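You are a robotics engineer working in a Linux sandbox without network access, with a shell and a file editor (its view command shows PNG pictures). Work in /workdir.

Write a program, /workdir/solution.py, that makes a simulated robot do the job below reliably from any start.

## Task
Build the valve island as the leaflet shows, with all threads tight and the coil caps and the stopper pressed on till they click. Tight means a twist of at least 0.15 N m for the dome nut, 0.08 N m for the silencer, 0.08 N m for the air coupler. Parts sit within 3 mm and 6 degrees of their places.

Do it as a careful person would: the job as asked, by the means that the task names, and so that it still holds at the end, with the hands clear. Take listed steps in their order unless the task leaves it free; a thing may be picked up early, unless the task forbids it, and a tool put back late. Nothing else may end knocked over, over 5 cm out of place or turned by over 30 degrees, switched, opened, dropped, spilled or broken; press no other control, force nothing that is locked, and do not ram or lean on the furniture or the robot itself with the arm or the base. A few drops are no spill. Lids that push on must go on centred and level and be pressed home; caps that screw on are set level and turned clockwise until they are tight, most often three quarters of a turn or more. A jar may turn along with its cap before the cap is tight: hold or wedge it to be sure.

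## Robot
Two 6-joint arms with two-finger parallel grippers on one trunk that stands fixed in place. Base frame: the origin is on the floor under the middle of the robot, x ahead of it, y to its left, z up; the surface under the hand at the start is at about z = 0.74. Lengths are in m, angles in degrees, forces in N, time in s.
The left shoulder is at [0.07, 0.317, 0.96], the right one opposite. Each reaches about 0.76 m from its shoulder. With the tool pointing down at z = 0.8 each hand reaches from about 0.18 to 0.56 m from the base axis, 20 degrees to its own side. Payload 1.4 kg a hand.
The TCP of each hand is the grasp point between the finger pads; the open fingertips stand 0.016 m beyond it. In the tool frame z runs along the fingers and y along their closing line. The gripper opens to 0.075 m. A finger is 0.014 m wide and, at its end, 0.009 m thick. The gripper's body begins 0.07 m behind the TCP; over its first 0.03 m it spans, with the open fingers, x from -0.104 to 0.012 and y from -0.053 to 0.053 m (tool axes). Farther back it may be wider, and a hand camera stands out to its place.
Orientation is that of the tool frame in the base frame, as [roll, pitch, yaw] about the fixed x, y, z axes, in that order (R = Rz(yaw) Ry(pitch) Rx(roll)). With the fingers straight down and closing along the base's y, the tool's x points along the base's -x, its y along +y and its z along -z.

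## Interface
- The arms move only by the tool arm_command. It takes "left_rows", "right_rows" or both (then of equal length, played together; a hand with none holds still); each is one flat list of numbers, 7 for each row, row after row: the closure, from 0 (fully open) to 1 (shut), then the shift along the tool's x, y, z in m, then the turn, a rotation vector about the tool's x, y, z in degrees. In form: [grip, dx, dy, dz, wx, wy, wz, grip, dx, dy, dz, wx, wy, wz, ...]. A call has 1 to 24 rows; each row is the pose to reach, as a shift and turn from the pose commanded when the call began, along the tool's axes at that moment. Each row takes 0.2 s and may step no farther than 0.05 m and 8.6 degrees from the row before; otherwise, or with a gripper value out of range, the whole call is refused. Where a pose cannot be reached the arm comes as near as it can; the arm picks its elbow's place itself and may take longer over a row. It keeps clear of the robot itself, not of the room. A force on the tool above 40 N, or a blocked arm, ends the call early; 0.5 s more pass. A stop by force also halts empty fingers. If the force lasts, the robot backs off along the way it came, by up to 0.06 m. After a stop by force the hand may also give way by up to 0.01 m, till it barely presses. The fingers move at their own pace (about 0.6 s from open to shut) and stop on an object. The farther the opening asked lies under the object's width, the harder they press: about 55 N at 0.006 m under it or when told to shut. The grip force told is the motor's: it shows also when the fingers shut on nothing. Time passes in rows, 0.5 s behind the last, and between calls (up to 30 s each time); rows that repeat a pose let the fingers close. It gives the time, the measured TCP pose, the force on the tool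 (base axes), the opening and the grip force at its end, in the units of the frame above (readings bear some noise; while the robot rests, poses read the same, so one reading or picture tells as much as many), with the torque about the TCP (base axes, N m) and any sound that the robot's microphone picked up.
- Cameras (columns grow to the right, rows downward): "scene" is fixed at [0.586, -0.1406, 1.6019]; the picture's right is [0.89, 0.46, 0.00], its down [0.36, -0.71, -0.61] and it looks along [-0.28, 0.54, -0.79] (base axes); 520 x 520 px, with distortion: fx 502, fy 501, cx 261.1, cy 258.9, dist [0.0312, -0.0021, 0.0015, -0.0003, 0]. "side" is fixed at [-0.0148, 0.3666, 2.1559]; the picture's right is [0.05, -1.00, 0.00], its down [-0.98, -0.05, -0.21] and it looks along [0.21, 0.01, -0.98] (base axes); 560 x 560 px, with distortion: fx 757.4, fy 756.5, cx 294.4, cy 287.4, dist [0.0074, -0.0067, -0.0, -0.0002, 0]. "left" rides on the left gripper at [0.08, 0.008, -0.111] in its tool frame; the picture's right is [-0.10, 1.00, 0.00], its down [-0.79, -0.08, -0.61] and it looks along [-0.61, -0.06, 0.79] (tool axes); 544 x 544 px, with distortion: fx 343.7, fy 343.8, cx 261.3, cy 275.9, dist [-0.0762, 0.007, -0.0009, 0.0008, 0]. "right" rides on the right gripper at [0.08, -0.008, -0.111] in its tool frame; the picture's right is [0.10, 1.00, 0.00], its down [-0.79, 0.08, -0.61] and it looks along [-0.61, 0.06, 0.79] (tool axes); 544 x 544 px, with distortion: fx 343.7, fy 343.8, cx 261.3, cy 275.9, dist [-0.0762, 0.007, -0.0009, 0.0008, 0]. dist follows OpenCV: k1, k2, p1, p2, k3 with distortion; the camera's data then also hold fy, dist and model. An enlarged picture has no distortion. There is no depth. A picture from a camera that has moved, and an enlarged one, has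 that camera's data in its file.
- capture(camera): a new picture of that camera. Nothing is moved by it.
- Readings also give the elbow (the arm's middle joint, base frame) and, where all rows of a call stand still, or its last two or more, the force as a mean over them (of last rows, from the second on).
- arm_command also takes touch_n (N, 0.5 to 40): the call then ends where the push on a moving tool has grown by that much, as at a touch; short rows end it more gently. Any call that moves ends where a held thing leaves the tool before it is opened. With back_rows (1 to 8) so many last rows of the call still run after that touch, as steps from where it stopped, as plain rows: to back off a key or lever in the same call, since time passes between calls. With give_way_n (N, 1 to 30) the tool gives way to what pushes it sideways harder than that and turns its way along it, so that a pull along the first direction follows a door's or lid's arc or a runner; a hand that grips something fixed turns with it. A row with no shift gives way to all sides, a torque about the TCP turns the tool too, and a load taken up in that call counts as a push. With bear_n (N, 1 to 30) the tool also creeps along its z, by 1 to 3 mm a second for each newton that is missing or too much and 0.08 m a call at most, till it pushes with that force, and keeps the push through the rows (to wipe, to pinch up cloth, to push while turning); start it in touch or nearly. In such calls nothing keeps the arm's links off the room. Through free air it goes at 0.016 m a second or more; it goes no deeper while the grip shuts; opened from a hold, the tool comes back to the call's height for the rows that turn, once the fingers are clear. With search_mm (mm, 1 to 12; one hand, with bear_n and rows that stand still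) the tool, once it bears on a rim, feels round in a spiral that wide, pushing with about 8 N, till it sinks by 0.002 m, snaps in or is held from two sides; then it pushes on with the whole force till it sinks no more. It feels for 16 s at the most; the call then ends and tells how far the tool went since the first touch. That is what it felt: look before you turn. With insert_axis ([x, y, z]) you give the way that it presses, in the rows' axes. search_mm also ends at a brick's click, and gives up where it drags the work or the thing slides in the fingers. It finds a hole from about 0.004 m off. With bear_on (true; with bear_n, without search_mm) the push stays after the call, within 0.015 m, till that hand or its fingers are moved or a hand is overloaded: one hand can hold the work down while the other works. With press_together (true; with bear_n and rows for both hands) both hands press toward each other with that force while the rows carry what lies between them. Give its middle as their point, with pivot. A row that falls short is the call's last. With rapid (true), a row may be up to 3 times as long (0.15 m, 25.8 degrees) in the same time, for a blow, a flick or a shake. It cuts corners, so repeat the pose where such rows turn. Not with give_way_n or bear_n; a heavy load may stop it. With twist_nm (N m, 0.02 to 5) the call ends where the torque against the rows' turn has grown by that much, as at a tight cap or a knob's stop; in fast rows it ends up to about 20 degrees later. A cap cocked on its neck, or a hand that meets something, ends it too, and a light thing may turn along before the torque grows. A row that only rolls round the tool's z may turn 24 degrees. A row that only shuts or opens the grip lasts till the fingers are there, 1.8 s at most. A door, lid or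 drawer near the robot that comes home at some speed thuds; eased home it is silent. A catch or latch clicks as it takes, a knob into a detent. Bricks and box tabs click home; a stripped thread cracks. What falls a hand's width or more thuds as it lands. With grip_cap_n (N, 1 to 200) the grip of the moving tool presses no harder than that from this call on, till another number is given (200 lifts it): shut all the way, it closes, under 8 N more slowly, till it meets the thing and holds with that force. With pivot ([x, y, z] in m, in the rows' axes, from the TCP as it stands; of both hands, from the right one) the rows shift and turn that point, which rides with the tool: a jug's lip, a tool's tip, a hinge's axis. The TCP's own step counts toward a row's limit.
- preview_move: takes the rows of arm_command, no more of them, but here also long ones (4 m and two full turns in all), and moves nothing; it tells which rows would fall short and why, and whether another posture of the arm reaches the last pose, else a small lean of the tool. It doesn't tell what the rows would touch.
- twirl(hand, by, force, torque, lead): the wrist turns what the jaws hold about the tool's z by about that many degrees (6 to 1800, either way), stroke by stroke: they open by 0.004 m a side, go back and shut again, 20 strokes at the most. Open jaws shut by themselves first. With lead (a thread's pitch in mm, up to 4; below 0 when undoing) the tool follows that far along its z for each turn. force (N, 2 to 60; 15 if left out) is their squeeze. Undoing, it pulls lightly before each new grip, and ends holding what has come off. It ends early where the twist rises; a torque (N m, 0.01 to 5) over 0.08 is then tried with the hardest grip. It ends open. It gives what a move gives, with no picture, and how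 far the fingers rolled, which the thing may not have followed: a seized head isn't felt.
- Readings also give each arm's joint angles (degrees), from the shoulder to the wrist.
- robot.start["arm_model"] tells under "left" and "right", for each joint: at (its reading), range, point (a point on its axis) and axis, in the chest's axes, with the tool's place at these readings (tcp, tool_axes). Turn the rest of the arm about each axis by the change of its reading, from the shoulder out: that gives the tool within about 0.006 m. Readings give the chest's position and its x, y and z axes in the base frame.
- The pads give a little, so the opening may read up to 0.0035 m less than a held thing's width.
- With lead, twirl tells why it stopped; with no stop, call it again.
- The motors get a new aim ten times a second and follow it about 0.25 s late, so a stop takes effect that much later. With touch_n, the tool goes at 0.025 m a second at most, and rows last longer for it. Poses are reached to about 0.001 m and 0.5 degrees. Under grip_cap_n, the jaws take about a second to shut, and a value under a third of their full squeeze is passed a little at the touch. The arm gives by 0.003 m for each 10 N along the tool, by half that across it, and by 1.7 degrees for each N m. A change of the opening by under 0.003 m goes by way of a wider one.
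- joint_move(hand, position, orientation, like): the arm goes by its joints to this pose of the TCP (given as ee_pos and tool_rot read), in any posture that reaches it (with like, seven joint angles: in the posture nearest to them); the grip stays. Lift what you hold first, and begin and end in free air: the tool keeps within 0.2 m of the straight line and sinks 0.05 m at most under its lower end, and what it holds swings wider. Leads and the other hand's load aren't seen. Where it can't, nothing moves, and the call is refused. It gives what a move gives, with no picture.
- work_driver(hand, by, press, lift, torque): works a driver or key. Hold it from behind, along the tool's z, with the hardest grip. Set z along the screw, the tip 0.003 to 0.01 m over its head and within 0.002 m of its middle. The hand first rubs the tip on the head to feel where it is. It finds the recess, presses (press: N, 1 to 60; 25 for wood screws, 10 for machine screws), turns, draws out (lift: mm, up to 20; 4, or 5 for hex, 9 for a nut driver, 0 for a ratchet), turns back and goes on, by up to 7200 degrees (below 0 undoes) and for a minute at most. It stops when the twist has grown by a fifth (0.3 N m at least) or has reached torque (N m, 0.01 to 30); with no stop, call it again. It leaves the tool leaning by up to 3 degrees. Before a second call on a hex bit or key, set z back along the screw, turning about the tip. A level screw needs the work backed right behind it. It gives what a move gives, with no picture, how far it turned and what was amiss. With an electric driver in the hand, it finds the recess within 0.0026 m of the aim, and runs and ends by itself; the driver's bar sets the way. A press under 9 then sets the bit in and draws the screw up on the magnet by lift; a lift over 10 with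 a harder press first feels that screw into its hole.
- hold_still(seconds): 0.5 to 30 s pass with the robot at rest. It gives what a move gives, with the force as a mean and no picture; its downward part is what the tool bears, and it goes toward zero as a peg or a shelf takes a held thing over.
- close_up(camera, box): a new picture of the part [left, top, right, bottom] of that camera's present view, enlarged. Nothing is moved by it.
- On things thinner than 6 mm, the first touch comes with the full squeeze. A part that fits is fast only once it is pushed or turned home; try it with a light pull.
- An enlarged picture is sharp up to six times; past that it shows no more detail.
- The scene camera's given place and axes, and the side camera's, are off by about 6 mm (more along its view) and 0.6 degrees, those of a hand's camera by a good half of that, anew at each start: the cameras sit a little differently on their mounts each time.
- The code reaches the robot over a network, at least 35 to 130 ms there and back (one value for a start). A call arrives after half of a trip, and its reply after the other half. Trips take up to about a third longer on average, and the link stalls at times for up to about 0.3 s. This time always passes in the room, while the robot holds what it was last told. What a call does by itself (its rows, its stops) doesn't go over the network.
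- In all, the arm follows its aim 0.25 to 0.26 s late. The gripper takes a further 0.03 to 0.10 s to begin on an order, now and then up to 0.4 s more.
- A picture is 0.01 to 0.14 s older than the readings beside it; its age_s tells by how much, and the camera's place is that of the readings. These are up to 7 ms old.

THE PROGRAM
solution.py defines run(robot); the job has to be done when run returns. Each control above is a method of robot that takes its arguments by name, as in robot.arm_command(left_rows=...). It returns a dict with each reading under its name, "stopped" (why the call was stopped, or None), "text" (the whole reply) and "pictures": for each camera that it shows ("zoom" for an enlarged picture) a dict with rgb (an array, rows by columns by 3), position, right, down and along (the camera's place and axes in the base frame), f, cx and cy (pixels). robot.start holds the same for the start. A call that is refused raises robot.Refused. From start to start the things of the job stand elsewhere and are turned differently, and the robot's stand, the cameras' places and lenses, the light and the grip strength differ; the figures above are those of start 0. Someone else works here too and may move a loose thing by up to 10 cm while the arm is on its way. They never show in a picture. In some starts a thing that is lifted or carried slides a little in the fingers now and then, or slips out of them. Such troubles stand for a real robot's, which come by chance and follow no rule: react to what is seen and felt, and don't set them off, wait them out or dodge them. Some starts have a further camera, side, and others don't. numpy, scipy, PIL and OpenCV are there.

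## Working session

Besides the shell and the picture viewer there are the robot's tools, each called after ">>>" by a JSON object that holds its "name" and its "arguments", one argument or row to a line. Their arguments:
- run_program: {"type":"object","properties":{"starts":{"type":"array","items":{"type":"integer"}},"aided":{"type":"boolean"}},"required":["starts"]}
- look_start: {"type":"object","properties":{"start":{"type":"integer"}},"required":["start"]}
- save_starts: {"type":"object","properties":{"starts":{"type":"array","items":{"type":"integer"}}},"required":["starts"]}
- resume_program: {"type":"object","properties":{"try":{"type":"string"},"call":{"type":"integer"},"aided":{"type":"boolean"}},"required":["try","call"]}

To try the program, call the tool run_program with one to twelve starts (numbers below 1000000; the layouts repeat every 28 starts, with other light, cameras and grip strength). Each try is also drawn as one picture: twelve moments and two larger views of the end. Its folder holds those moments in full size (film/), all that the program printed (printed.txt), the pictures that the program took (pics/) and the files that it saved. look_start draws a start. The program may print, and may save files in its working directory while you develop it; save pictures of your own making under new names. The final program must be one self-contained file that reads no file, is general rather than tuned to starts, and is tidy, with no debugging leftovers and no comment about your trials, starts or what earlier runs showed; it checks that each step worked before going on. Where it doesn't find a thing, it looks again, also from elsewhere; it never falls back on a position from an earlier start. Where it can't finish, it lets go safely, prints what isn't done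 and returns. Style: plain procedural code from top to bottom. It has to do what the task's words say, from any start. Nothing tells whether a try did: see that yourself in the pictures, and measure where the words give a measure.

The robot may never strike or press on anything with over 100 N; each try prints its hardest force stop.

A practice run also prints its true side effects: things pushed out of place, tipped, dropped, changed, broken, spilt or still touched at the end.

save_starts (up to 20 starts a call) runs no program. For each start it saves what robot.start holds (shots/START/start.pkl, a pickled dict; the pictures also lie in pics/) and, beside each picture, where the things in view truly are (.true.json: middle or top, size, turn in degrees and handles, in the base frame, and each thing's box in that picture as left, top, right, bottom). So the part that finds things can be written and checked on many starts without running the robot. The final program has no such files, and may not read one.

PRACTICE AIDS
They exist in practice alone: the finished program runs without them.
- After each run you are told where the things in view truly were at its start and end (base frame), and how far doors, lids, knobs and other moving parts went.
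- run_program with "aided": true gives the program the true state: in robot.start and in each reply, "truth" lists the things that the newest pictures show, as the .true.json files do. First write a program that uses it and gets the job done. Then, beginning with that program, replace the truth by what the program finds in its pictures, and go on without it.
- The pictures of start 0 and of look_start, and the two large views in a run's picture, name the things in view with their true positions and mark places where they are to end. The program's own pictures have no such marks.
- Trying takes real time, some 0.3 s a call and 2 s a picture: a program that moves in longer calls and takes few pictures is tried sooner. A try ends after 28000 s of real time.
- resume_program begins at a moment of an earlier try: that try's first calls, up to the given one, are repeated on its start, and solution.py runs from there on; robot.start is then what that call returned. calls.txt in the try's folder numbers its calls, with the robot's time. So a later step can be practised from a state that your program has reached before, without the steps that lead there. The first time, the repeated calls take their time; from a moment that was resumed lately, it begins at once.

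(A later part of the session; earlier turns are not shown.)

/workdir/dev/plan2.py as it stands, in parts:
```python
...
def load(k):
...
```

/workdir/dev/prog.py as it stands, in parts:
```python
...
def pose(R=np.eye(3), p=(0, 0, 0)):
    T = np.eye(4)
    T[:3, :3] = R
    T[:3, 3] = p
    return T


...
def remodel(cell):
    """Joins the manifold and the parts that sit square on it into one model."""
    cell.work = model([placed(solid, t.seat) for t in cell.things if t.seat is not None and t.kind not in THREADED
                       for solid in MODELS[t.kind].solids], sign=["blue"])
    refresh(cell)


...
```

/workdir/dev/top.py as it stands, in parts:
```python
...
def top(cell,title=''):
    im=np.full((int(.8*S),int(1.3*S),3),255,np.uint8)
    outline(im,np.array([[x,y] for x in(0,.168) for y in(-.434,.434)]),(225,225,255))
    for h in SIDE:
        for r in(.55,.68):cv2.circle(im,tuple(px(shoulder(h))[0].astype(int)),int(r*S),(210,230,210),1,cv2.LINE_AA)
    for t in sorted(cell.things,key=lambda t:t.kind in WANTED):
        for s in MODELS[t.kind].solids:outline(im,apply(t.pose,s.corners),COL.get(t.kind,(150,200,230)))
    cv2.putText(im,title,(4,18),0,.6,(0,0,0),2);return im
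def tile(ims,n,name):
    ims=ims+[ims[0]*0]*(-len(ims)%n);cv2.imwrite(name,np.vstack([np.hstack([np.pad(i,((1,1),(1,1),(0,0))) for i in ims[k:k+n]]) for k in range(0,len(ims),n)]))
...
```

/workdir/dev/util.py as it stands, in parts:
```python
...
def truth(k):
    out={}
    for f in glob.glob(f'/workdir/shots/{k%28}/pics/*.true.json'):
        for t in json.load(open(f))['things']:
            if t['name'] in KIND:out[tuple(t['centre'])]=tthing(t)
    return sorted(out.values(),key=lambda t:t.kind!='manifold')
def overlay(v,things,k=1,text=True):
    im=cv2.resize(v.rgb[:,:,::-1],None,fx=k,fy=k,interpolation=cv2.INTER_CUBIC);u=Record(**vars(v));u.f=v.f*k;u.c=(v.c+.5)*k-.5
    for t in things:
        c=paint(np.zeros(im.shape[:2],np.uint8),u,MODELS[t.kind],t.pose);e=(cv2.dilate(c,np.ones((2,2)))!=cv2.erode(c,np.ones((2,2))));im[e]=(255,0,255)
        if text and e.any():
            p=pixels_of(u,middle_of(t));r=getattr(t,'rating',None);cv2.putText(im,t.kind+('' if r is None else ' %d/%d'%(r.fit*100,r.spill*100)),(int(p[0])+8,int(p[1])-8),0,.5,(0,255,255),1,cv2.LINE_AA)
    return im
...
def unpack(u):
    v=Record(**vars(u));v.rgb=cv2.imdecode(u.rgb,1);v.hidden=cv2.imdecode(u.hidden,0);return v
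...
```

```bash
cd /workdir; for d in runs/032_*; do echo $d $(tail -n 1 $d/log.txt | cut -c1-80) $(grep -c measure $d/log.txt) $(ls $d/pics | wc -l); done; nproc; free -m; df -h /workdir | tail -1; cat dev/sm.py dev/cl.py dev/util.py dev/plan2.py dev/top.py
```

```text
runs/032_start56 [555 973/3230/654] end rss 449 170 556
runs/032_start58 [1505 3719/6902/1070] end rss 438 464 926
runs/032_start66 [725 2326/6992/3113] end rss 439 167 800
runs/032_start68 [1217 3001/5234/672] end rss 438 417 770
runs/032_start70 [725 1492/3588/711] end rss 446 217 620
runs/032_start73 [2478 5472/8501/1543] end rss 438 671 1266
runs/032_start74 [1088 2437/4341/462] end rss 447 408 618
runs/032_start76 [40 103/248/44] end rss 449 15 54
runs/032_start77 [1351 2801/5047/661] end rss 438 500 864
runs/032_start79 [1158 2457/4517/505] end rss 438 428 636
runs/032_start81 [1214 2511/4868/619] end rss 438 422 788
runs/032_start82 [577 1761/5019/1594] end rss 439 178 490
2
               total        used        free      shared  buff/cache   available
Mem:            3987         375        3408          13         458        3611
Swap:              0           0           0
/dev/vda        252G  6.8G   75G   9% /
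# sm.py RUN [-v] : one compact account per start
import sys,glob,re
for d in sorted(glob.glob('/workdir/runs/%s*'%sys.argv[1])):
    try:L=open(d+'/log.txt').read().split('\n')
    except Exception:continue
    s='';seat='';ev=[];t0=0;t=0;strokes=0
    for l in L:
        m=re.match(r'\[(\d+) (\d+)/(\d+)/(\d+)\] (.*)',l)
        if not m:
            if l.strip():ev.append(l.strip()[:100])
            continue
        c,t,x=int(m[1]),int(m[2]),m[5].strip();last=m
        if x.startswith('WORK'):seat=x.split()[1]
        elif x.startswith('plan') and 'relay' in x:ev.append('r%.0f'%float(x.split()[4]))
        elif x.startswith('no plan'):pass
        elif x.startswith('MISHAP'):ev.append('!%d %s<%s>'%(c,re.sub(r'.*Error\(.|.\) in.*','',x)[:46],','.join(re.findall(r"'(\w+)'",x.split(' in [')[-1])[-3:-1])))
        elif x.startswith('HEARD') and 'snap' not in x:ev.append('%d%s'%(c,x[5:]))
        elif x.startswith('ENTERED') and int(x.split()[3])>1:ev.append('e'+x.split()[3])
        elif x.startswith('STOCK') and seat:ev.append('s')
        elif x.startswith('turned'):strokes+=1;tot=x.split()[3]
        elif x.startswith('DONE') or x.startswith('OPENED'):
            if strokes:ev.append('%dx%s'%(strokes,tot))
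            s+=' %s%s'%(seat[:3] or 'open%d'%t,'(%s)'%re.sub(r'( s){3,}',' s..',' '.join(ev)) if ev else '');ev=[];t0=t;strokes=0
    print(d.split('/')[-1],'t=%s/%s/%s'%(last[2],last[3],last[4]),s,('| '+seat+' '+re.sub(r'( s){3,}',' s..',' '.join(ev)))[:700] if ev else '')
# cl.py RUN FROM TO [exclude regex]: log lines between two calls
import sys,re,glob
d=glob.glob('/workdir/runs/%s'%sys.argv[1].replace('_','_start'))[0];a,b=int(sys.argv[2]),int(sys.argv[3]);ex=sys.argv[4] if len(sys.argv)>4 else 'zzzz'
for l in open(d+'/log.txt'):
    m=re.match(r'\[(\d+) [^\]]*\] (.*)',l)
    if m and a<=int(m[1])<=b and not re.search(ex,m[2]):
        x=re.sub(r'(\.\d)\d(?=[ \]])',r'\1',m[2]);print(m[1],re.sub(r'\s+',' ',x).replace('[ ','[').replace(' ]',']').replace("{'free': False}",'').strip()[:150])
import sys,pickle,json,time,glob,os;sys.path.insert(0,'/workdir/dev')
import build;build.build()
from prog import *
import prog
from sheet import sheet
np.set_printoptions(precision=2,suppress=True,linewidth=170)
KIND={'valve manifold':'manifold','valve gasket':'gasket','air valve':'valve','solenoid coil':'coil','clamp bar':'bar','coil cap':'cap','dome nut':'nut','silencer':'silencer','air coupler':'coupler'}
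def tthing(t):
    k=KIND[t['name']];m=MODELS[k];R=turn(2,t['yaw']*DEG);p=np.array(t['centre'])-R@m.middle;p[2]=t['foot_top_z'][0];return Record(kind=k,pose=pose(R,p),tilt=t['tilt'],centre=np.array(t['centre']),seat=None)
def truth(k):
    out={}
    for f in glob.glob(f'/workdir/shots/{k%28}/pics/*.true.json'):
        for t in json.load(open(f))['things']:
            if t['name'] in KIND:out[tuple(t['centre'])]=tthing(t)
    return sorted(out.values(),key=lambda t:t.kind!='manifold')
def overlay(v,things,k=1,text=True):
    im=cv2.resize(v.rgb[:,:,::-1],None,fx=k,fy=k,interpolation=cv2.INTER_CUBIC);u=Record(**vars(v));u.f=v.f*k;u.c=(v.c+.5)*k-.5
    for t in things:
        c=paint(np.zeros(im.shape[:2],np.uint8),u,MODELS[t.kind],t.pose);e=(cv2.dilate(c,np.ones((2,2)))!=cv2.erode(c,np.ones((2,2))));im[e]=(255,0,255)
        if text and e.any():
            p=pixels_of(u,middle_of(t));r=getattr(t,'rating',None);cv2.putText(im,t.kind+('' if r is None else ' %d/%d'%(r.fit*100,r.spill*100)),(int(p[0])+8,int(p[1])-8),0,.5,(0,255,255),1,cv2.LINE_AA)
    return im
def show_edges(v,e,k=1):
    im=cv2.resize(v.rgb[:,:,::-1],None,fx=k,fy=k,interpolation=cv2.INTER_CUBIC)
    for p in e.pixels: cv2.circle(im,tuple(int(round(((x+.5)*k-.5)*16)) for x in p),10,(0,0,255),-1,cv2.LINE_AA,4)
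    return im
sys.modules['prog']=prog
def unpack(u):
    v=Record(**vars(u));v.rgb=cv2.imdecode(u.rgb,1);v.hidden=cv2.imdecode(u.hidden,0);return v
def mload(run,n):
    d=pickle.load(open(f'/workdir/runs/{run}/m/{n:03d}.pkl','rb'));d['view']=unpack(d['view']);return Record(**d)
def fit_image(v,fit,k=1):
    im=cv2.resize(v.rgb[:,:,::-1],None,fx=k,fy=k,interpolation=cv2.INTER_CUBIC)
    if fit is not None:
        for p in project(v,apply(fit.pose,fit.edges.points)):cv2.circle(im,tuple(int(round(((x+.5)*k-.5)*16)) for x in p),11,(255,0,255),-1,cv2.LINE_AA,4)
    return im
def pfile(f):
    p=json.load(open(f[:-3]+'json'));p['rgb']=cv2.imread(f)[:,:,::-1];return view_of(p)
def mosaic(run):
    lens=pfile(f'/workdir/runs/{run}/pics/000_scene.png');tiles=[]
    for f in sorted(glob.glob(f'/workdir/runs/{run}/pics/*.png'),key=lambda f:int(f.split('/')[-1].split('_')[0])):
        if '/000_' in f:continue
        t=pfile(f)
        if norm(t.pose[:3,3]-lens.pose[:3,3])>.01:break
        tiles.append(t)
    v=piece_together(lens,tiles);cell=Record(arms={h:Record(q=FOLDED+[SIDE[h]*PARKED,0,0,0,0,0]) for h in SIDE});hide_robot(cell,v)
    v.table=table_colour(v, table_places(pose(p=on_level(lens, lens.c, TABLE)[0]), (-0.22, 0.22), (-0.22, 0.22), 0.008));return v
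RUNS=sorted(os.path.basename(d) for d in glob.glob('/workdir/runs/01[01]_*'))
def drives(run):
    f=open(f'/workdir/runs/{run}/drives.pkl','rb');out=[]
    while 1:
        try:out.append(Record(**pickle.load(f)))
        except EOFError:return out
import re
def replies(run):
    out={}
    for blk in re.split(r'\n(?=\d+ \w+ \{)','\n'+open(f'/workdir/runs/{run}/texts.txt').read()):
        m=re.match(r'(\d+) (\w+)',blk)
        if m and m.group(2)=='arm_command':
            d={}
            for l in blk.split('\n')[1:]:
                if ': ' in l:
                    k,v=l.strip().split(': ',1)
                    try:d[k]=np.array(eval(v))
                    except Exception:d[k]=v
            out[int(m.group(1))]=d
    return out
from util import *
def load(k):
    cell=pickle.load(open(f'/workdir/dev/inv/{k}.pkl','rb'))
    for a in cell.arms.values():a.easy_elbow=40*DEG
    fix=truth(k)[0].pose@inverse(cell.things[0].pose)
    for t in cell.things:t.pose=fix@t.pose
    set_manifold(cell,cell.things[0].pose,MM);cell.bench=fix@cell.bench
    for t in truth(k)[1:]:
        if shortfall(cell,t.kind)>0 and all(norm((middle_of(t)-middle_of(u))[:2])>.025 for u in cell.things if u.kind==t.kind):cell.things.append(t)
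    cell.ground=ConvexHull(np.vstack([apply(t.pose,MODELS[t.kind].corners)[:,:2] for t in cell.things if t.kind!='leaflet'])).equations
    return cell
def desc(p):
    g=p.grasp;T=p.start@g.tool;return '%s%s%s%.0f'%(p.thing.kind,'' if p.seat is not None else '>',p.hand[0].upper(),p.cost)+('' if p.seat is not None else '(t%.0f a%.0f)'%(np.arccos(-T[2,2])/DEG,norm(unshift(inverse(g.tool)@g.squared)[3:])/DEG))
def one(k):
    cell=load(k);s='';t0=time.time();M=cell.things[0].pose;n=0
    for st in STEPS:
        for seat in st:
            c=loose_parts(cell,seat.kind)
            if not c:
                cell.things.append(Record(kind=seat.kind,pose=M@seat.pose,seat=seat.pose));s+=' ?'+seat.kind;continue
            for i in range(4):
                p=plan_move(cell,c,seat)
                if p is None:t=c[0];s+=' %s--(%.2f,%.2f)'%(seat.kind,*t.pose[:2,3]);break
                t=p.thing
                if p.cost>(9 if p.seat is not None else 17):s+=' '+desc(p)
                if p.seat is not None:break
                cols=obstacles(cell,[t]);spots=free_spots(cell,t.kind,cols);r=plan_release(cell,p.hand,t,p.grasp.squared,p.grasp.site.width,spots,onward_costs(cell,seat,spots,cols),cols)
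                t.pose=r.rest;n+=1;s+='L' if r.rest[2,2]<.9 else ''
            t.seat=seat.pose;t.pose=M@seat.pose
    return '%d %d relays %.0fs'%(k,n,time.time()-t0)+s
if __name__=='__main__':
    from multiprocessing import Pool
    for r in Pool(2).imap(one,[int(a) for a in sys.argv[1:]] or range(28)):print(r,flush=True)
from plan2 import *
COL=dict(manifold=(170,170,170),gasket=(0,160,0),valve=(255,120,0),bar=(0,0,0),nut=(0,160,200),coil=(90,0,90),cap=(0,120,255),silencer=(60,90,160),coupler=(120,120,0),stopper=(0,0,255),driver=(80,200,120),holder=(130,110,100),leaflet=(235,235,235))
S=430
def px(p):p=np.atleast_2d(p);return np.c_[(0.7-p[:,1])*S,(0.86-p[:,0])*S]
def outline(im,pts,col,th=-1):
    h=cv2.convexHull((px(pts)*16).astype(np.int32))
    cv2.fillConvexPoly(im,h,col,cv2.LINE_AA,4) if th<0 else cv2.polylines(im,[h],True,col,th,cv2.LINE_AA,4)
def top(cell,title=''):
    im=np.full((int(.8*S),int(1.3*S),3),255,np.uint8)
    outline(im,np.array([[x,y] for x in(0,.168) for y in(-.434,.434)]),(225,225,255))
    for h in SIDE:
        for r in(.55,.68):cv2.circle(im,tuple(px(shoulder(h))[0].astype(int)),int(r*S),(210,230,210),1,cv2.LINE_AA)
    for t in sorted(cell.things,key=lambda t:t.kind in WANTED):
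        for s in MODELS[t.kind].solids:outline(im,apply(t.pose,s.corners),COL.get(t.kind,(150,200,230)))
    cv2.putText(im,title,(4,18),0,.6,(0,0,0),2);return im
def tile(ims,n,name):
    ims=ims+[ims[0]*0]*(-len(ims)%n);cv2.imwrite(name,np.vstack([np.hstack([np.pad(i,((1,1),(1,1),(0,0))) for i in ims[k:k+n]]) for k in range(0,len(ims),n)]))
if __name__=='__main__':tile([top(load(int(k)),k) for k in sys.argv[1:]],3,'/workdir/dev/top.png')
```

```bash
cd /workdir; python dev/cl.py 032_56 0 5000 'drive|measure|seat|shut|stroke|turned' | cut -c1-220 | tail -n 60
```

```text
492 plan push left cost inf [0. 120. 0.] fingers
492 PUSHED False ['nut [149. 328. 0.] up [0. 0. 1.]']
492 MISHAP RuntimeError('no grasp is open on a nut') in ['fetch']
492 RECOVER
501 STOCK 21 None gone [] new [] missing {}
501 WORK nut [80. -12.]
501 no plan
501 WORK push nut [149. 328. 0.] up [0. 0. 1.]
501 plan push left cost inf [21. -21. 0.] fingers
501 PUSHED False ['nut [149. 328. 0.] up [0. 0. 1.]']
501 MISHAP RuntimeError('no grasp is open on a nut') in ['fetch']
501 RECOVER
510 STOCK 22 None gone [] new [] missing {}
510 WORK nut [80. -12.]
510 no plan
510 WORK push nut [149. 328. 0.] up [0. 0. 1.]
510 plan push left cost inf [16. -119. 0.] fingers
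510 PUSHED False ['nut [149. 328. 0.] up [0. 0. 1.]']
510 MISHAP RuntimeError('no grasp is open on a nut') in ['fetch']
510 RECOVER
519 STOCK 23 None gone [] new [] missing {}
519 WORK nut [80. -12.]
519 no plan
519 WORK push nut [149. 328. 0.] up [0. 0. 1.]
519 plan push left cost inf [31. -116. 0.] fingers
519 PUSHED False ['nut [149. 328. 0.] up [0. 0. 1.]']
519 MISHAP RuntimeError('no grasp is open on a nut') in ['fetch']
519 RECOVER
528 STOCK 24 None gone [] new [] missing {}
528 WORK nut [80. -12.]
528 no plan
528 WORK push nut [149. 328. 0.] up [0. 0. 1.]
528 plan push left cost inf [40. -97. 0.] fingers
528 PUSHED False ['nut [149. 328. 0.] up [0. 0. 1.]']
528 MISHAP RuntimeError('no grasp is open on a nut') in ['fetch']
528 RECOVER
537 STOCK 25 None gone [] new [] missing {}
537 WORK nut [80. -12.]
537 no plan
537 WORK push nut [149. 328. 0.] up [0. 0. 1.]
537 plan push left cost inf [12. 89. 0.] fingers
537 PUSHED False ['nut [149. 328. 0.] up [0. 0. 1.]']
537 MISHAP RuntimeError('no grasp is open on a nut') in ['fetch']
537 RECOVER
546 STOCK 26 None gone [] new [] missing {}
546 WORK nut [80. -12.]
546 no plan
546 WORK push nut [149. 328. 0.] up [0. 0. 1.]
546 plan push left cost inf [42. -42. 0.] fingers
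546 PUSHED False ['nut [149. 328. 0.] up [0. 0. 1.]']
546 MISHAP RuntimeError('no grasp is open on a nut') in ['fetch']
546 RECOVER
555 STOCK 27 None gone [] new [] missing {}
555 WORK nut [80. -12.]
555 no plan
555 WORK push nut [149. 328. 0.] up [0. 0. 1.]
555 plan push left cost inf [8. 59. 0.] fingers
555 PUSHED False ['nut [149. 328. 0.] up [0. 0. 1.]']
555 MISHAP RuntimeError('no grasp is open on a nut') in ['fetch']
555 end rss 449
```

```bash
cd /workdir; python dev/sm.py 032_start56 | cut -c1-500;  python dev/cl.py 032_56 150 492 'drive|measure|seat|shut|stroke|turned' | grep -v -E "WORK (gask|valv)" | cut -c1-220 | head -n 60; cat > dev/t.py <<'E'
from top import *
ims=[]
for r,f in (('56','ck06'),('56','ck08'),('66','ck00'),('70','ck06'),('70','ck08'),('82','ck03')):
    try:c=pickle.load(open(f'/workdir/runs/032_start{r}/{f}.pkl','rb'))['cell']
    except Exception as e:print(r,f,e);continue
    remodel(c);ims.append(top(c,r+f))
tile(ims,3,'/workdir/dev/top.png')
E
OMP_NUM_THREADS=1 python dev/t.py; ls runs/032_start{56,66,70,82}/ck*
```

```text
032_start56 t=973/3230/654  open119 gas(e3) gas(e2) gas(r13 !123 the fingers missed the gasket<fetch,take> s r12 e2) val val(e2) val(r6) bar nut(15x2306) | push s s.. !446 no grasp is open on a nut<> s !456 no grasp is open on a nut<> s !465 no grasp is open on a nut<> s !474 no grasp is open on a nut<> s !483 no grasp is open on a nut<> s !492 no grasp is open on a nut<> s !501 no grasp is open on a nut<> s !510 no grasp is open on a nut<> s !519 no grasp is open on a nut<> s !528 no grasp is o
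150 plan gasket left cost 4.4 w 48 tilt 0 gasket [358. 559. 0.] up [0. 0. 1.]
170 ENTERED gasket tries 2 off [0.1 -0.4 0.6] [1.1 0.9 0.2] F [1.9 1.1 3.5] M [0.0 0.1 -0.0] w 47.5
176 CHECK gasket [0.0 -0.4 0.] [0.1 0.2 -0.0] manifold [-0.5 -2.2 -0.5]
176 DONE gasket
176 plan valve left cost 2.1 w 22 tilt 25 valve [397. 700. -0.] up [-0. -0. 1.]
191 ENTERED valve tries 1 off [-0.3 0.4 4.3] [-0.2 -0.0 0.2] F [0.4 0.1 -0.9] M [-0.0 0.0 0.] w 21.3
197 CHECK valve [0. 0.3 -0.] [0.4 0.0 -0.3] manifold [-1.4 -2.2 -0.5]
197 DONE valve
197 plan valve left cost 2.4 w 22 tilt 12 valve [145. 646. -0.] up [-0. -0. 1.]
217 ENTERED valve tries 2 off [-0.1 0.4 4.4] [0.1 0.0 0.0] F [0.6 0.6 1.2] M [0. 0.0 0.] w 21.3
223 CHECK valve [-0.6 1.2 -0.0] [-0.2 0.0 -0.1] manifold [0.2 -3.0 -0.5]
223 DONE valve
223 plan valve left cost 5.7 w 22 tilt 3 relay askew 0 valve [446. 548. -0.] up [0. 0. 1.]
233 release cost 2.1 [403. 573.] lean 0 up 1.0
238 plan valve left cost 2.4 w 22 tilt 22 valve [403. 574. 0.] up [0. 0. 1.]
254 ENTERED valve tries 1 off [0.1 -0.5 3.9] [0.1 0. 0.1] F [0. -0.1 -0.1] M [-0.0 0.0 0.] w 21.2
260 CHECK valve [-0.1 0.4 -0.2] [0. -0.0 -0.0] manifold [-0.0 -2.4 -0.3]
260 DONE valve
260 WORK bar [0. -12.]
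260 plan bar left cost 5.1 w 16 tilt 0 bar [361. 422. 6.] up [0. -0. 1.]
275 ENTERED bar tries 1 off [-0.7 0.1 8.8] [-0.0 0.6 0.3] F [0.9 -0.8 0.1] M [-0.0 0.0 0.0] w 15.2
281 CHECK bar [0.6 0.2 -1.3] [-0.9 0.7 -0.1] manifold [0.1 -1.7 -0.6]
281 DONE bar
281 WORK nut [-80. -12.]
281 plan nut left cost 1.6 w 10 tilt 0 nut [371. 213. -0.] up [0. 0. 1.]
296 ENTERED nut tries 1 off [-0.2 -0.2 5.9] [0.2 0.0 0.1] F [0.6 0.2 7.2] M [0.0 0.0 0.] w 9.3
298 PULL rose 0.4 F [-0.2 0. -5.4]
427 CHECK nut [-0.2 0.1 0.2] [0.8 0.7 1.9] manifold [-0.2 -2.5 -0.6]
427 DONE nut
427 WORK nut [80. -12.]
437 STOCK 11 None gone [] new [] missing {'nut': 1}
439 STOCK 12 left gone [] new [] missing {'nut': 1}
442 STOCK 13 left gone ['coil [187. 155. -0.] up [-0. 0. 1.]'] new ['coil [187. 156. -0.] up [-0. 0. 1.]'] missing {'nut': 1}
444 STOCK 14 left gone [] new [] missing {'nut': 1}
446 STOCK 15 left gone [] new ['nut [149. 328. 0.] up [0. 0. 1.]'] missing {}
446 no plan
446 WORK push nut [149. 328. 0.] up [0. 0. 1.]
446 plan push left cost inf [11. -28. 0.] fingers
446 PUSHED False ['nut [149. 328. 0.] up [0. 0. 1.]']
446 MISHAP RuntimeError('no grasp is open on a nut') in ['fetch']
446 RECOVER
456 STOCK 16 None gone [] new [] missing {}
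456 WORK nut [80. -12.]
456 no plan
456 WORK push nut [149. 328. 0.] up [0. 0. 1.]
456 plan push left cost inf [23. -39. 0.] fingers
456 PUSHED False ['nut [149. 328. 0.] up [0. 0. 1.]']
456 MISHAP RuntimeError('no grasp is open on a nut') in ['fetch']
456 RECOVER
465 STOCK 17 None gone [] new [] missing {}
465 WORK nut [80. -12.]
465 no plan
465 WORK push nut [149. 328. 0.] up [0. 0. 1.]
465 plan push left cost inf [12. -43. 0.] fingers
465 PUSHED False ['nut [149. 328. 0.] up [0. 0. 1.]']
465 MISHAP RuntimeError('no grasp is open on a nut') in ['fetch']
465 RECOVER
474 STOCK 18 None gone [] new [] missing {}
474 WORK nut [80. -12.]
474 no plan
runs/032_start56/ck00.pkl
runs/032_start56/ck01.pkl
runs/032_start56/ck02.pkl
runs/032_start56/ck03.pkl
runs/032_start56/ck04.pkl
runs/032_start56/ck05.pkl
runs/032_start56/ck06.pkl
runs/032_start56/ck07.pkl
runs/032_start56/ck08.pkl
runs/032_start66/ck00.pkl
runs/032_start66/ck01.pkl
runs/032_start66/ck02.pkl
runs/032_start70/ck00.pkl
runs/032_start70/ck01.pkl
runs/032_start70/ck02.pkl
runs/032_start70/ck03.pkl
runs/032_start70/ck04.pkl
runs/032_start70/ck05.pkl
runs/032_start70/ck06.pkl
runs/032_start70/ck07.pkl
runs/032_start70/ck08.pkl
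runs/032_start82/ck00.pkl
runs/032_start82/ck01.pkl
runs/032_start82/ck02.pkl
runs/032_start82/ck03.pkl
runs/032_start82/ck04.pkl
runs/032_start82/ck05.pkl
```

View /workdir/dev/top.png

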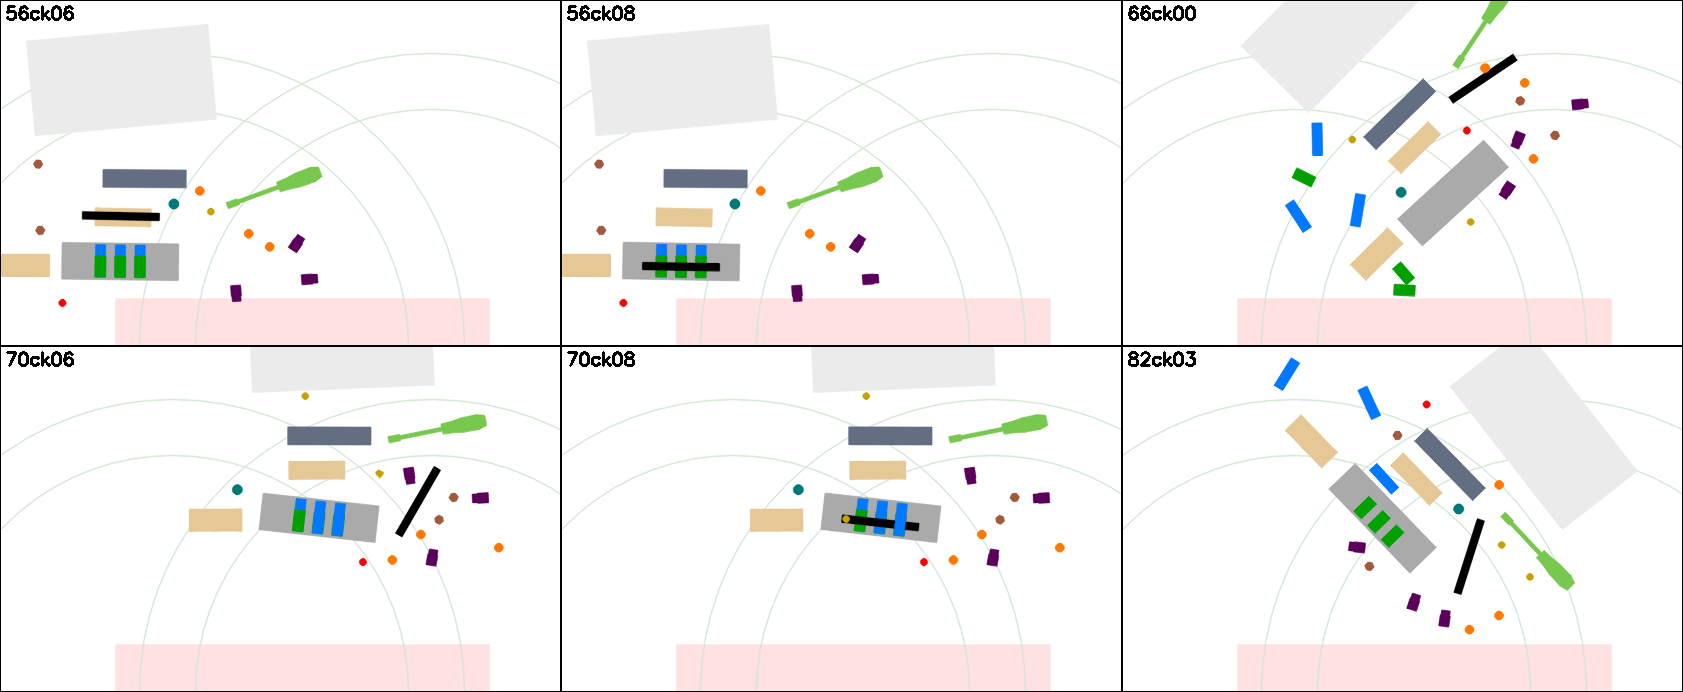

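```bash
cd /workdir; cat src/i_routes.py
```

```text
# ---------------------------------------------------------------- keeping clear of things

FIXED_COLUMNS = np.array([[0.0415, 0, 1, 0, 0.1265, 0.434, 0, 0.868, 0.795], [-0.04, 0, 1, 0, 0, 0, 0.05, 2.5, 0]])
FOLDED = np.array([0, -5, 102, 72, 0, 0]) * DEG
PARKED = 95 * DEG


def hand_balls(opening):
    """Balls (x, y, z, radius) in the tool frame that hold the fingers, the gripper's body, the camera and the wrist."""
    balls = []
    for z in (16, 12.5, 9, 5, 1, -3, -8, -13, -19, -26, -34, -44, -58):
        heel, thick = np.interp(z, [-44, 16], [-95, -7]), np.interp(z, [-44, -2, 16], [21, 9, 5])
        balls += [(x, side * (opening / 2 / MM + y), z, 0.05 * (16 - z))
                  for x in np.linspace(heel, 7, 4) for y in (0.2 * thick, thick) for side in (-1, 1)]
    balls += [(x, y, -76, 12) for x in np.linspace(-98, 6, 6) for y in np.linspace(-47, 47, 6)]
    balls += [(x, y, -130, 21) for x in (72, 88) for y in (-10, 10)] + [(x, 0, -150, 16) for x in (20, 45)]
    balls += [(-44, 0, z, 52) for z in (-125, -170, -215)]
    return np.array(balls) * MM


def arm_balls(hand, q):
    """Middles and radii of coarse balls that hold a whole arm."""
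    T, _, (base, lift, elbow, wrist, _, _) = linkage(hand, q)
    k = np.linspace(0, 1, 7)[:, None]
    hand_points = apply(T, np.array([[-44, 0, -170], [-44, 0, -120], [-44, 25, -70], [-44, -25, -70], [-15, 25, -20], [-15, -25, -20], [70, 0, -135]]) * MM)
    return (np.vstack([base - 0.06 * UP, lift + (elbow - lift) * k, elbow + (wrist - elbow) * k, hand_points]),
            np.r_[np.full(15, 0.055), 0.06, 0.06, 0.065, 0.065, 0.04, 0.04, 0.035])


def obstacles(cell, without=()):
    return np.vstack([FIXED_COLUMNS] + [columns_of(t) for t in cell.things if all(t is not other for other in without)])


def clearance(columns, poses, balls):
    """The narrowest gap between the balls and the columns at each tool pose; gaps over 3 cm are not told apart."""
    gaps = np.full(len(poses), 0.03)
    for first in range(0, len(poses), 64):
        some = poses[first:first + 64]
        points = (balls[:, :3] @ some[:, :3, :3].transpose(0, 2, 1) + some[:, None, :3, 3]).astype(np.float32)
        low = points[..., 2] - balls[:, 3]
        x, y = points[..., 0], points[..., 1]
        for column in columns:
            reach = norm(column[4:6]) + column[6] + 0.03 + balls[:, 3]
            i, j = np.nonzero((low < column[7] + 0.03) & (abs(x - column[0]) < reach) & (abs(y - column[1]) < reach))
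            if len(i):
                np.minimum.at(gaps, first + i, gap_to(column[None], points[i, j]) - balls[j, 3])
    return gaps


def above_table(poses, balls):
    return (poses[:, 2, :3] @ balls[:, :3].T - balls[:, 3]).min(1) + poses[:, 2, 3] - TABLE


def room_in_joints(q):
    """How far postures are from the nearest joint limit."""
    return np.minimum(q - LOWEST, HIGHEST - q).min(-1)


def gap_to_itself(hand, postures):
    """How much more room the hand has, at each posture, from the platform, the shoulder and the upper arm than the robot insists on."""
    balls = hand_balls(0.04)
    balls = balls[balls[:, 0] < 0.06]
    gaps = np.ones(len(postures))
    for k, q in enumerate(postures):
        T, _, (base, lift, elbow, *_) = linkage(hand, q)
        if min(T[0, 3], T[0, 3] - 0.2 * T[0, 2]) < 0.33:
            points, own = apply(T, balls[:, :3]), np.vstack([np.linspace(base - 0.1 * UP, base, 4), np.linspace(lift, elbow, 8)])
            to_arm = (norm(points[:, None] - own) - np.repeat([0.085, 0.073], [4, 8])).min(1)
            gaps[k] = (np.minimum(gap_to(FIXED_COLUMNS, points) - 2 * MM, to_arm) - balls[:, 3]).min()
    return gaps


def gaps_along(cell, hand, postures, columns):
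    """The narrowest gap of the hand, its load and the forearm at each of some postures."""
    arm = cell.arms[hand]
    balls = np.vstack([hand_balls(max(arm.width, arm.opening)), np.c_[arm.load, np.zeros(len(arm.load))]])
    poses = np.array([tool_pose(cell, hand, q=q) for q in postures])
    gaps = np.minimum(clearance(columns, poses, balls), above_table(poses, balls))
    forearms = np.array([arm_balls(hand, q)[0][8:15] for q in postures])
    gaps = np.minimum(gaps, gap_to(columns[columns[:, 7] > 0.85], forearms).min(1) - 0.055)
    return np.minimum(gaps, 3 * gap_to_itself(hand, postures))


def raised(cell, hand, q, height):
    """The posture with the tool lifted to a height, and drawn in as far as that needs."""
    T = tool_pose(cell, hand, q=q)
    inward = (shoulder(hand) - T[:3, 3]) * [1, 1, 0]
    trials = joints_for(cell, hand, np.array([moved(T, UP * max(height - T[2, 3], 0) + inward * k) for k in np.arange(0, 0.4, 0.02)]))
    trials[:, 3:] = np.clip(trials[:, 3:], LOWEST[3:] + [0.1, 0.1, 0.01], HIGHEST[3:] - [0.1, 0.1, 0.01])
    good = np.flatnonzero((room_in_joints(trials) > 0) & (trials[:, 2] > STRETCHED + 5 * DEG))
    return trials[good[0]] if len(good) else q


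def route(cell, hand, goal, without=()):
    """Joint readings, row by row, on a short way to a posture that keeps clear of things."""
    arm, columns = cell.arms[hand], obstacles(cell, without)
    wanted = 0.022 if arm.calibrated else 0.03
    ends = gaps_along(cell, hand, [arm.q, goal], columns) - 3 * MM
    lifts = [[raised(cell, hand, q, height) for q in (arm.q, goal)] for height in (0.83, 0.87, 0.92, 0.98)]
    folded = [FOLDED + q * [1, 0, 0, 0, 0, 1] for q in (arm.q, goal)]
    choices = [[], *lifts[:3], [lifts[1][0], (folded[0] + folded[1]) / 2, lifts[1][1]], lifts[3],
               [lifts[2][0], *folded, lifts[2][1]], [lifts[3][0], *folded, lifts[3][1]]]
    best, widest = None, -np.inf
    for stops in choices:
        stops = [arm.q, *stops, goal]
        rows = [q for a, b in zip(stops, stops[1:]) if norm(b - a) > 0.1 * DEG for q in swing(hand, a, b)] or [goal]
        fine = np.array([a + (b - a) * k for a, b in zip([arm.q] + rows, rows) for k in (0.5, 1)])
        places = np.array([forward(hand, q)[:3, 3] for q in [arm.q, *fine]])
        leeway = np.minimum(ends[0] + 0.3 * norm((places[1:] - places[0])[:, :2]), ends[1] + 0.3 * norm((places[1:] - places[-1])[:, :2]))
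        margin = (gaps_along(cell, hand, fine, columns) - np.minimum(leeway, wanted)).min()
        if margin > widest:
            best, widest = rows, margin
        if margin >= -1e-6:
            break
    return best


def park(cell, hand):
    """Folds an arm away to its own side."""
    goal = FOLDED + [SIDE[hand] * PARKED, 0, 0, 0, 0, 0]
    if abs(cell.arms[hand].q - goal).max() > 8 * DEG:
        drive(cell, hand, [row(q) for q in route(cell, hand, goal)])


def travel(cell, hand, goal, opening=None, without=(), ending=()):
    """Takes an arm to a posture and on through some more, after moving the other arm out of the way.

    Before it stretches out, the arm stops once, so that its aim is known well enough not to overreach.
    """
    park(cell, "left" if hand == "right" else "right")
    postures = route(cell, hand, goal, without)
    stop = max((k for k, q in enumerate(postures) if q[2] > STRETCHED + 5 * DEG), default=0)
    if stop and goal[2] < STRETCHED - 5 * DEG:
        drive(cell, hand, [row(q, opening) for q in postures[:stop + 1] + [postures[stop]]])
        postures = postures[stop + 1:]
    *postures, before, last = [cell.arms[hand].q, *postures]
    postures = [*postures, before, *[before + (last - before) * k for k in (0.55, 0.85, 1)], *ending][1:]
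    drive(cell, hand, [row(q, opening) for q in postures + postures[-1:]])
    if norm(cell.arms[hand].force) > FREE_AIR_FORCE:
        raise trouble(cell.arms[hand], f"the {hand} hand does not come to rest in free air")


def viewpoints(cell, hand, target, distances, count, random):
    """Safe postures from which a hand's camera sees a point above its fingers, each with the direction of the view."""
    arm = cell.arms[hand]
    heading = np.arctan2(*(target - shoulder(hand))[1::-1])
    to_tool = inverse(camera_in_tool(cell, hand))
    poses = []
    for _ in range(count):
        R = turn(2, heading + random.uniform(-1.9, 1.9)) @ turn(1, random.uniform(-0.6, 0.5)) @ turn(0, random.uniform(-0.4, 0.4)) @ FINGERS_DOWN
        ray = np.array([random.uniform(-0.15, 0.15), random.uniform(-0.36, -0.2), 1])
        sight = apply(inverse(to_tool), ray / norm(ray) * random.uniform(*distances))
        poses.append(pose(R, target - R @ sight))
    poses = np.array(poses)
    q = joints_for(cell, hand, poses)
    rays = target - (poses @ inverse(to_tool))[:, :3, 3]
    rays /= norm(rays)[:, None]
    balls = np.vstack([hand_balls(FULL_OPENING), np.c_[arm.load, np.zeros(len(arm.load))]]) + [0, 0, 0, 0 if arm.calibrated else 0.03]
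    good = (room_in_joints(q) > 8 * DEG) & (rays[:, 2] < -0.62) & (above_table(poses, balls) > 0.04)
    good[good] = clearance(obstacles(cell), poses[good], balls) > 0.025
    good &= (q[:, 1] > -15 * DEG) & (q[:, 0] * SIDE[hand] > -70 * DEG) & (q[:, 2] > STRETCHED - 5 * DEG)
    good[good] = gap_to_itself(hand, q[good]) > 0.01
    return q[good], rays[good]


# ---------------------------------------------------------------- getting to know the place

def calibrate(cell, hand):
    """Looks at the manifold from several postures and at the fingertips, till the arm's errors are known."""
    arm, random = cell.arms[hand], np.random.default_rng(1)
    visited, found = [], 0
    for attempt in range(9):
        target = apply(manifold_pose(cell), np.array([0, 0, PLATE * MM]))
        q, rays = viewpoints(cell, hand, target, (0.2, 0.32) if found else (0.3, 0.36), 1500, random)
        if not len(q):
            continue
        if found:
            novelty = np.min([norm((q - other) * [1.5, 1, 1, 1, 1, 0.5]) for other in visited], 0)
            goal = q[(novelty - 0.15 * norm(q - arm.q)).argmax()]
        else:
            goal = q[(rays[:, 2] + 0.2 * norm(q[:, 4:]) + 0.3 * attempt * random.random(len(q))).argmin()]
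        travel(cell, hand, goal, 0.075 if attempt % 2 else 0.06)
        visited.append(goal)
        if attempt < 3:
            measure_fingers(cell, hand)
        found += measure_manifold(cell, shoot(cell, hand)) is not None
        arm.calibrated = found >= 3
        if found == 6:
            return True
    return arm.calibrated


def spot_manifold(cell):
    """Seeks the manifold with the scene camera, then with the hands' cameras; gives the scene's view and its pose in that."""
    for attempt, y in enumerate((0.1, -0.15, 0.35) * 2):
        cell.bench = pose(turn(2, -np.pi / 2), [0.55, y, TABLE])
        if attempt < 3:
            view = scene = scene_view(cell, table_places(pose(p=TABLE * UP), (0.12, 0.9), (-0.75, 0.9)))
        else:
            view = look_at(cell, np.array([0.42, y, TABLE]), (0.42, 0.5))
        work = view and find_manifold(view, cell.work, np.array([0.4, 0.1, TABLE]), 0.42, (3 if view.hand else 0.5) * DEG)
        if work:
            set_manifold(cell, work.pose, (25 if view.hand else 7) * MM)
            cell.things, seen = [work], inverse(scene.pose) @ work.pose
            refresh(cell)
            return scene, None if view.hand else seen
    raise RuntimeError("the manifold is not to be found")


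def get_bearings(cell):
    """Finds the manifold and the leaflet, and calibrates both arms and the scene camera."""
    for hand in SIDE:
        park(cell, hand)
    view, seen = spot_manifold(cell)

    def place_bench():
        work = cell.things[0]
        if seen is not None:
            view.pose = cell.lenses["scene"].pose = work.pose @ inverse(seen)
        cell.bench = bench_of(work.pose)
        view.table = bench_colour(cell, view)
        cell.things = [work, find_leaflet(view, [work])]

    place_bench()
    for hand in sorted(SIDE, key=lambda hand: SIDE[hand] * cell.bench[1, 3]):
        calibrate(cell, hand)
    if not working_hands(cell):
        raise RuntimeError("neither hand's camera finds the manifold")
    learn(cell, lambda x, now=cell.x[MANIFOLD].copy(): x[MANIFOLD] - now, np.eye(3) / (0.05 * MM) ** 2)
    place_bench()


def shortfall(cell, kind):
    """How many things of a kind are yet to be found."""
    return WANTED.get(kind, 1) - sum(thing.kind == kind for thing in cell.things)


def take_stock(cell, view):
    """Drops the loose things that a view should show and does not, or that were in doubt, and adds those that it shows anew.

    A clear find is added even to a full count while one of its kind is out of sight, for that one may have been moved.
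    """
    unseen = []
    for thing in [t for t in cell.things if t.seat is None and t.kind != "leaflet"]:
        rating = rate(view, thing, others_than(cell, thing), 4 * MM)[0] if in_front(view, thing) else None
        if rating is None or rating.seen <= 0.55:
            unseen.append(thing.kind)
        elif thing.edges < 0.48 or not convincing(rating, thing.edges) if thing.kind in WANTED else rating.fit < 0.45:
            cell.things = others_than(cell, thing)
    for thing in discover(view, cell.things, cell.bench):
        if shortfall(cell, thing.kind) > 0 or thing.kind in unseen and thing.edges > 0.6 and thing.rating.seen > 0.8:
            cell.things.append(thing)


def survey(cell):
    """Folds both arms away and finds the loose things anew with the scene camera; gives its view."""
    for hand in SIDE:
        park(cell, hand)
    view = scene_view(cell, table_places(cell.bench, (-0.62, 0.62), (-0.2, 0.42)))
    take_stock(cell, view)
    return view


def in_plain_view(cell, view, places):
    """Whether a view would show a small part at each of some places on the table."""
    pixels = pixels_of(view, places + 8 * MM * UP)
    covered = sample((paint_things(view, cell.things) | view.hidden).astype(np.float32), pixels[None])[0] > 0
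    near = norm(places - view.pose[:3, 3]) < view.f[0] / 850
    return in_sight(view, pixels, 20) & ~covered & near & ((places - view.pose[:3, 3]) @ view.pose[:3, 2] > 0)


def look_at(cell, target, distances):
    """Takes a hand to where its camera looks steeply down on a point, and gives its picture, or None."""
    for hand in [cell.holder] if cell.holder else sorted(working_hands(cell) or SIDE, key=lambda hand: norm(target - shoulder(hand))):
        q, rays = viewpoints(cell, hand, target, distances, 600, cell.random)
        if len(q):
            best = (rays[:, 2] + 0.1 * norm(q - cell.arms[hand].q) + 0.15 * cell.random.random(len(q))).argmin()
            travel(cell, hand, q[best], None if cell.holder else FULL_OPENING)
            return shoot(cell, hand)
    return None


def regain_manifold(cell):
    """Seeks the manifold round the place where it was lost, with the hands' cameras and the scene's in turn."""
    last = manifold_pose(cell)
    for attempt in range(6):
        if attempt % 3 == 2:
            view = scene_view(cell, table_places(last, (-0.26, 0.26), (-0.18, 0.18)))
        else:
            view = look_at(cell, last[:3, 3], (0.3, 0.4))
        work = view and find_manifold(view, cell.work, last[:3, 3], 0.14, 0.5 * DEG)
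        if work:
            set_manifold(cell, work.pose, 6 * MM)
            refresh(cell)
            if not view.hand or measure_manifold(cell, view):
                return
    loosen_manifold(cell, 12 * MM)
    raise RuntimeError("the manifold is not to be found")


def hints(cell, view):
    """Places where a view shows the colours of missing things that it could not make out, and those of doubtful things."""
    codes = colour_codes(cv2.blur(view.rgb, (3, 3)), view.table)
    stuffs = {stuff for kind in itertools.chain(*SEARCH_ORDER) if shortfall(cell, kind) > 0 for stuff in MODELS[kind].sign}
    places = [on_level(view, pixel, TABLE + 0.01)[0] for stuff in sorted(stuffs) for pixel in blobs(view, codes, stuff, cell.things, cell.bench)]
    doubted = [t for t in cell.things if t.kind in WANTED and t.seat is None and t.edges < 0.55]
    return places + [middle_of(thing) for thing in filter(None, doubted + [cell.handled])]


def search(cell, view, enough, looks):
    """Looks over the table with the hands' cameras, first where a scene view is blind or in doubt, till enough() holds."""
    places = table_places(cell.bench, (-0.54, 0.54), (-0.14, 0.32))
    x, y, _ = apply(inverse(cell.bench), places).T
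    need = np.exp(-np.maximum(abs(x) - 0.36, 0) / 0.08 - np.maximum(abs(y - 0.08) - 0.15, 0) / 0.06)
    need *= np.where(in_plain_view(cell, view, places) | (gap_to(obstacles(cell)[1:], places) < 0), 1, 4)
    need += np.max([np.zeros(len(places))] + [14 * np.exp(-norm((places - hint)[:, :2]) / 0.04) for hint in hints(cell, view)], 0)
    near = norm(places[:, None] - places) < 0.09
    for attempt in range(looks):
        if enough():
            return
        k = (near @ need).argmax()
        view = look_at(cell, places[k], (0.22, 0.3))
        need[near[k]] *= 0.4
        if view is not None:
            take_stock(cell, view)
            need[in_plain_view(cell, view, places)] *= 0.25


def take_inventory(cell):
    """Finds all things; the table is sure to reach as far as they are spread."""
    search(cell, survey(cell), lambda: all(shortfall(cell, kind) <= 0 for kind in itertools.chain(*SEARCH_ORDER)), 8)
    corners = [apply(t.pose, MODELS[t.kind].corners)[:, :2] for t in cell.things if t.kind not in ("leaflet", "driver")]
    cell.ground = ConvexHull(np.vstack(corners)).equations


def new_cell(robot):
    start = robot.start
    lenses = {name: view_of(start["pictures"][name]) for name in ("scene", "left", "right")}
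    for lens in lenses.values():
        lens.tables = []
    size = PART.stop
    cell = Record(robot=robot, arms={hand: new_arm(hand, start) for hand in SIDE}, lenses=lenses, clock=0.0, sounds="",
                  things=[], work=MODELS["manifold"], tried=[], handled=None, random=np.random.default_rng(0),
                  x=np.zeros(size), P=np.zeros((size, size)), manifold_start=np.eye(4), part_start=np.eye(4), holder=None)
    for where in ARM_STATE.values():
        cell.x[where], cell.P[where, where] = ARM_USUAL, np.diag(ARM_DOUBT) ** 2
    return cell
```

```bash
cd /workdir; python dev/cl.py 032_56 0 60 'drive|seat|shut|stroke|turned' | cut -c1-220 | head -n 40; cat > dev/t.py <<'E'
from top import *
print([(t.kind,t.pose[:3,3]*1000) for t in truth(0) if t.kind in('nut','manifold')])
c=pickle.load(open(f'/workdir/runs/032_start56/ck08.pkl','rb'))['cell'];print(c.things[0].pose[:3,3]*1000)
for n in (12,13,14,15):
    d=pickle.load(open(f'/workdir/runs/032_start56/stock{n}.pkl','rb'));v=unpack(d['view']);print(n,v.pose[:3,3],v.pose[:3,2])
    ims=[] if n==12 else ims
    ims.append(overlay(v,d['cell'].things+[Record(kind='nut',pose=pose(p=[.149,.328,TABLE]))],1,False))
tile(ims,4,'/workdir/dev/top.png')
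E
OMP_NUM_THREADS=1 python dev/t.py
```

```text
12 measure 1 fingers OK q 0.5 sup 79 strain 3.9 moved [1.9 4.3 1.9] [-0.2 0.2 -0.0]
13 measure 2 work OK q 0.8 sup 431 strain 1.4 moved [-4.5 23.1 1.3] [3.0 0.0 1.4]
15 measure 3 fingers OK q 0.5 sup 84 strain 0.2 moved [-0.0 -0.0 -0.0] [-0.0 0.1 0.0]
16 measure 4 work OK q 0.7 sup 502 strain 3.7 moved [1.7 -3.3 -2.1] [0.3 -0.3 0.1]
18 measure 5 fingers OK q 0.5 sup 87 strain 0.2 moved [0. -0.0 -0.0] [-0.0 0.0 0.]
19 measure 6 work OK q 0.8 sup 475 strain 6.8 moved [-5.7 -1.6 -0.2] [0.4 1.0 0.0]
22 measure 7 work OK q 0.8 sup 441 strain 1.1 moved [1.0 -0.0 -0.5] [0.0 -0.2 -0.1]
24 measure 8 work OK q 0.8 sup 464 strain 1.2 moved [-0.6 0.1 -0.1] [-0.1 0.0 -0.1]
26 measure 9 work OK q 0.7 sup 602 strain 0.9 moved [-0.1 -0.5 0.0] [-0.0 0.0 0.1]
36 STOCK 1 None gone [] new 21 missing {'nut': 1, 'coil': 1}
38 STOCK 2 left gone [] new ['coil [188. 153. -0.] up [-0. -0. 1.]'] missing {'nut': 1}
40 STOCK 3 left gone [] new [] missing {'nut': 1}
42 STOCK 4 left gone [] new ['gasket [159. 494. 0.] up [0. 0. 1.]'] missing {'gasket': -1, 'nut': 1}
44 STOCK 5 left gone [] new [] missing {'gasket': -1, 'nut': 1}
46 STOCK 6 left gone [] new [] missing {'gasket': -1, 'nut': 1}
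48 STOCK 7 left gone [] new [] missing {'gasket': -1, 'nut': 1}
50 STOCK 8 left gone [] new [] missing {'gasket': -1, 'nut': 1}
53 STOCK 9 left gone ['coil [188. 153. -0.] up [-0. -0. 1.]'] new ['coil [187. 155. -0.] up [-0. 0. 1.]'] missing {'gasket': -1, 'nut': 1}
53 OPENED
53 WORK gasket [-46. -12.]
53 plan gasket left cost 4.1 w 48 tilt 0 gasket [174. 722. -0.] up [-0. 0. 1.]
56 measure 10 gasket OK q 0.8 sup 158 strain 3.1 moved [3.5 4.3 2.8] [-0.0 -0.6 -0.2]
58 measure 11 gasket OK q 0.8 sup 310 strain 0.2 moved [-0.1 -0.0 0.0] [0.0 -0.1 0.0]
[('manifold', array([270., 422., 740.])), ('nut', array([387., 211., 740.]))]
[255.19 423.95 740.  ]
12 [0.22 0.5  1.  ] [-0.13  0.16 -0.98]
13 [0.19 0.16 1.02] [ 0.33 -0.11 -0.94]
14 [0.19 0.02 0.98] [ 0.3  -0.41 -0.86]
15 [0.3  0.4  1.03] [ 0.2   0.   -0.98]
```

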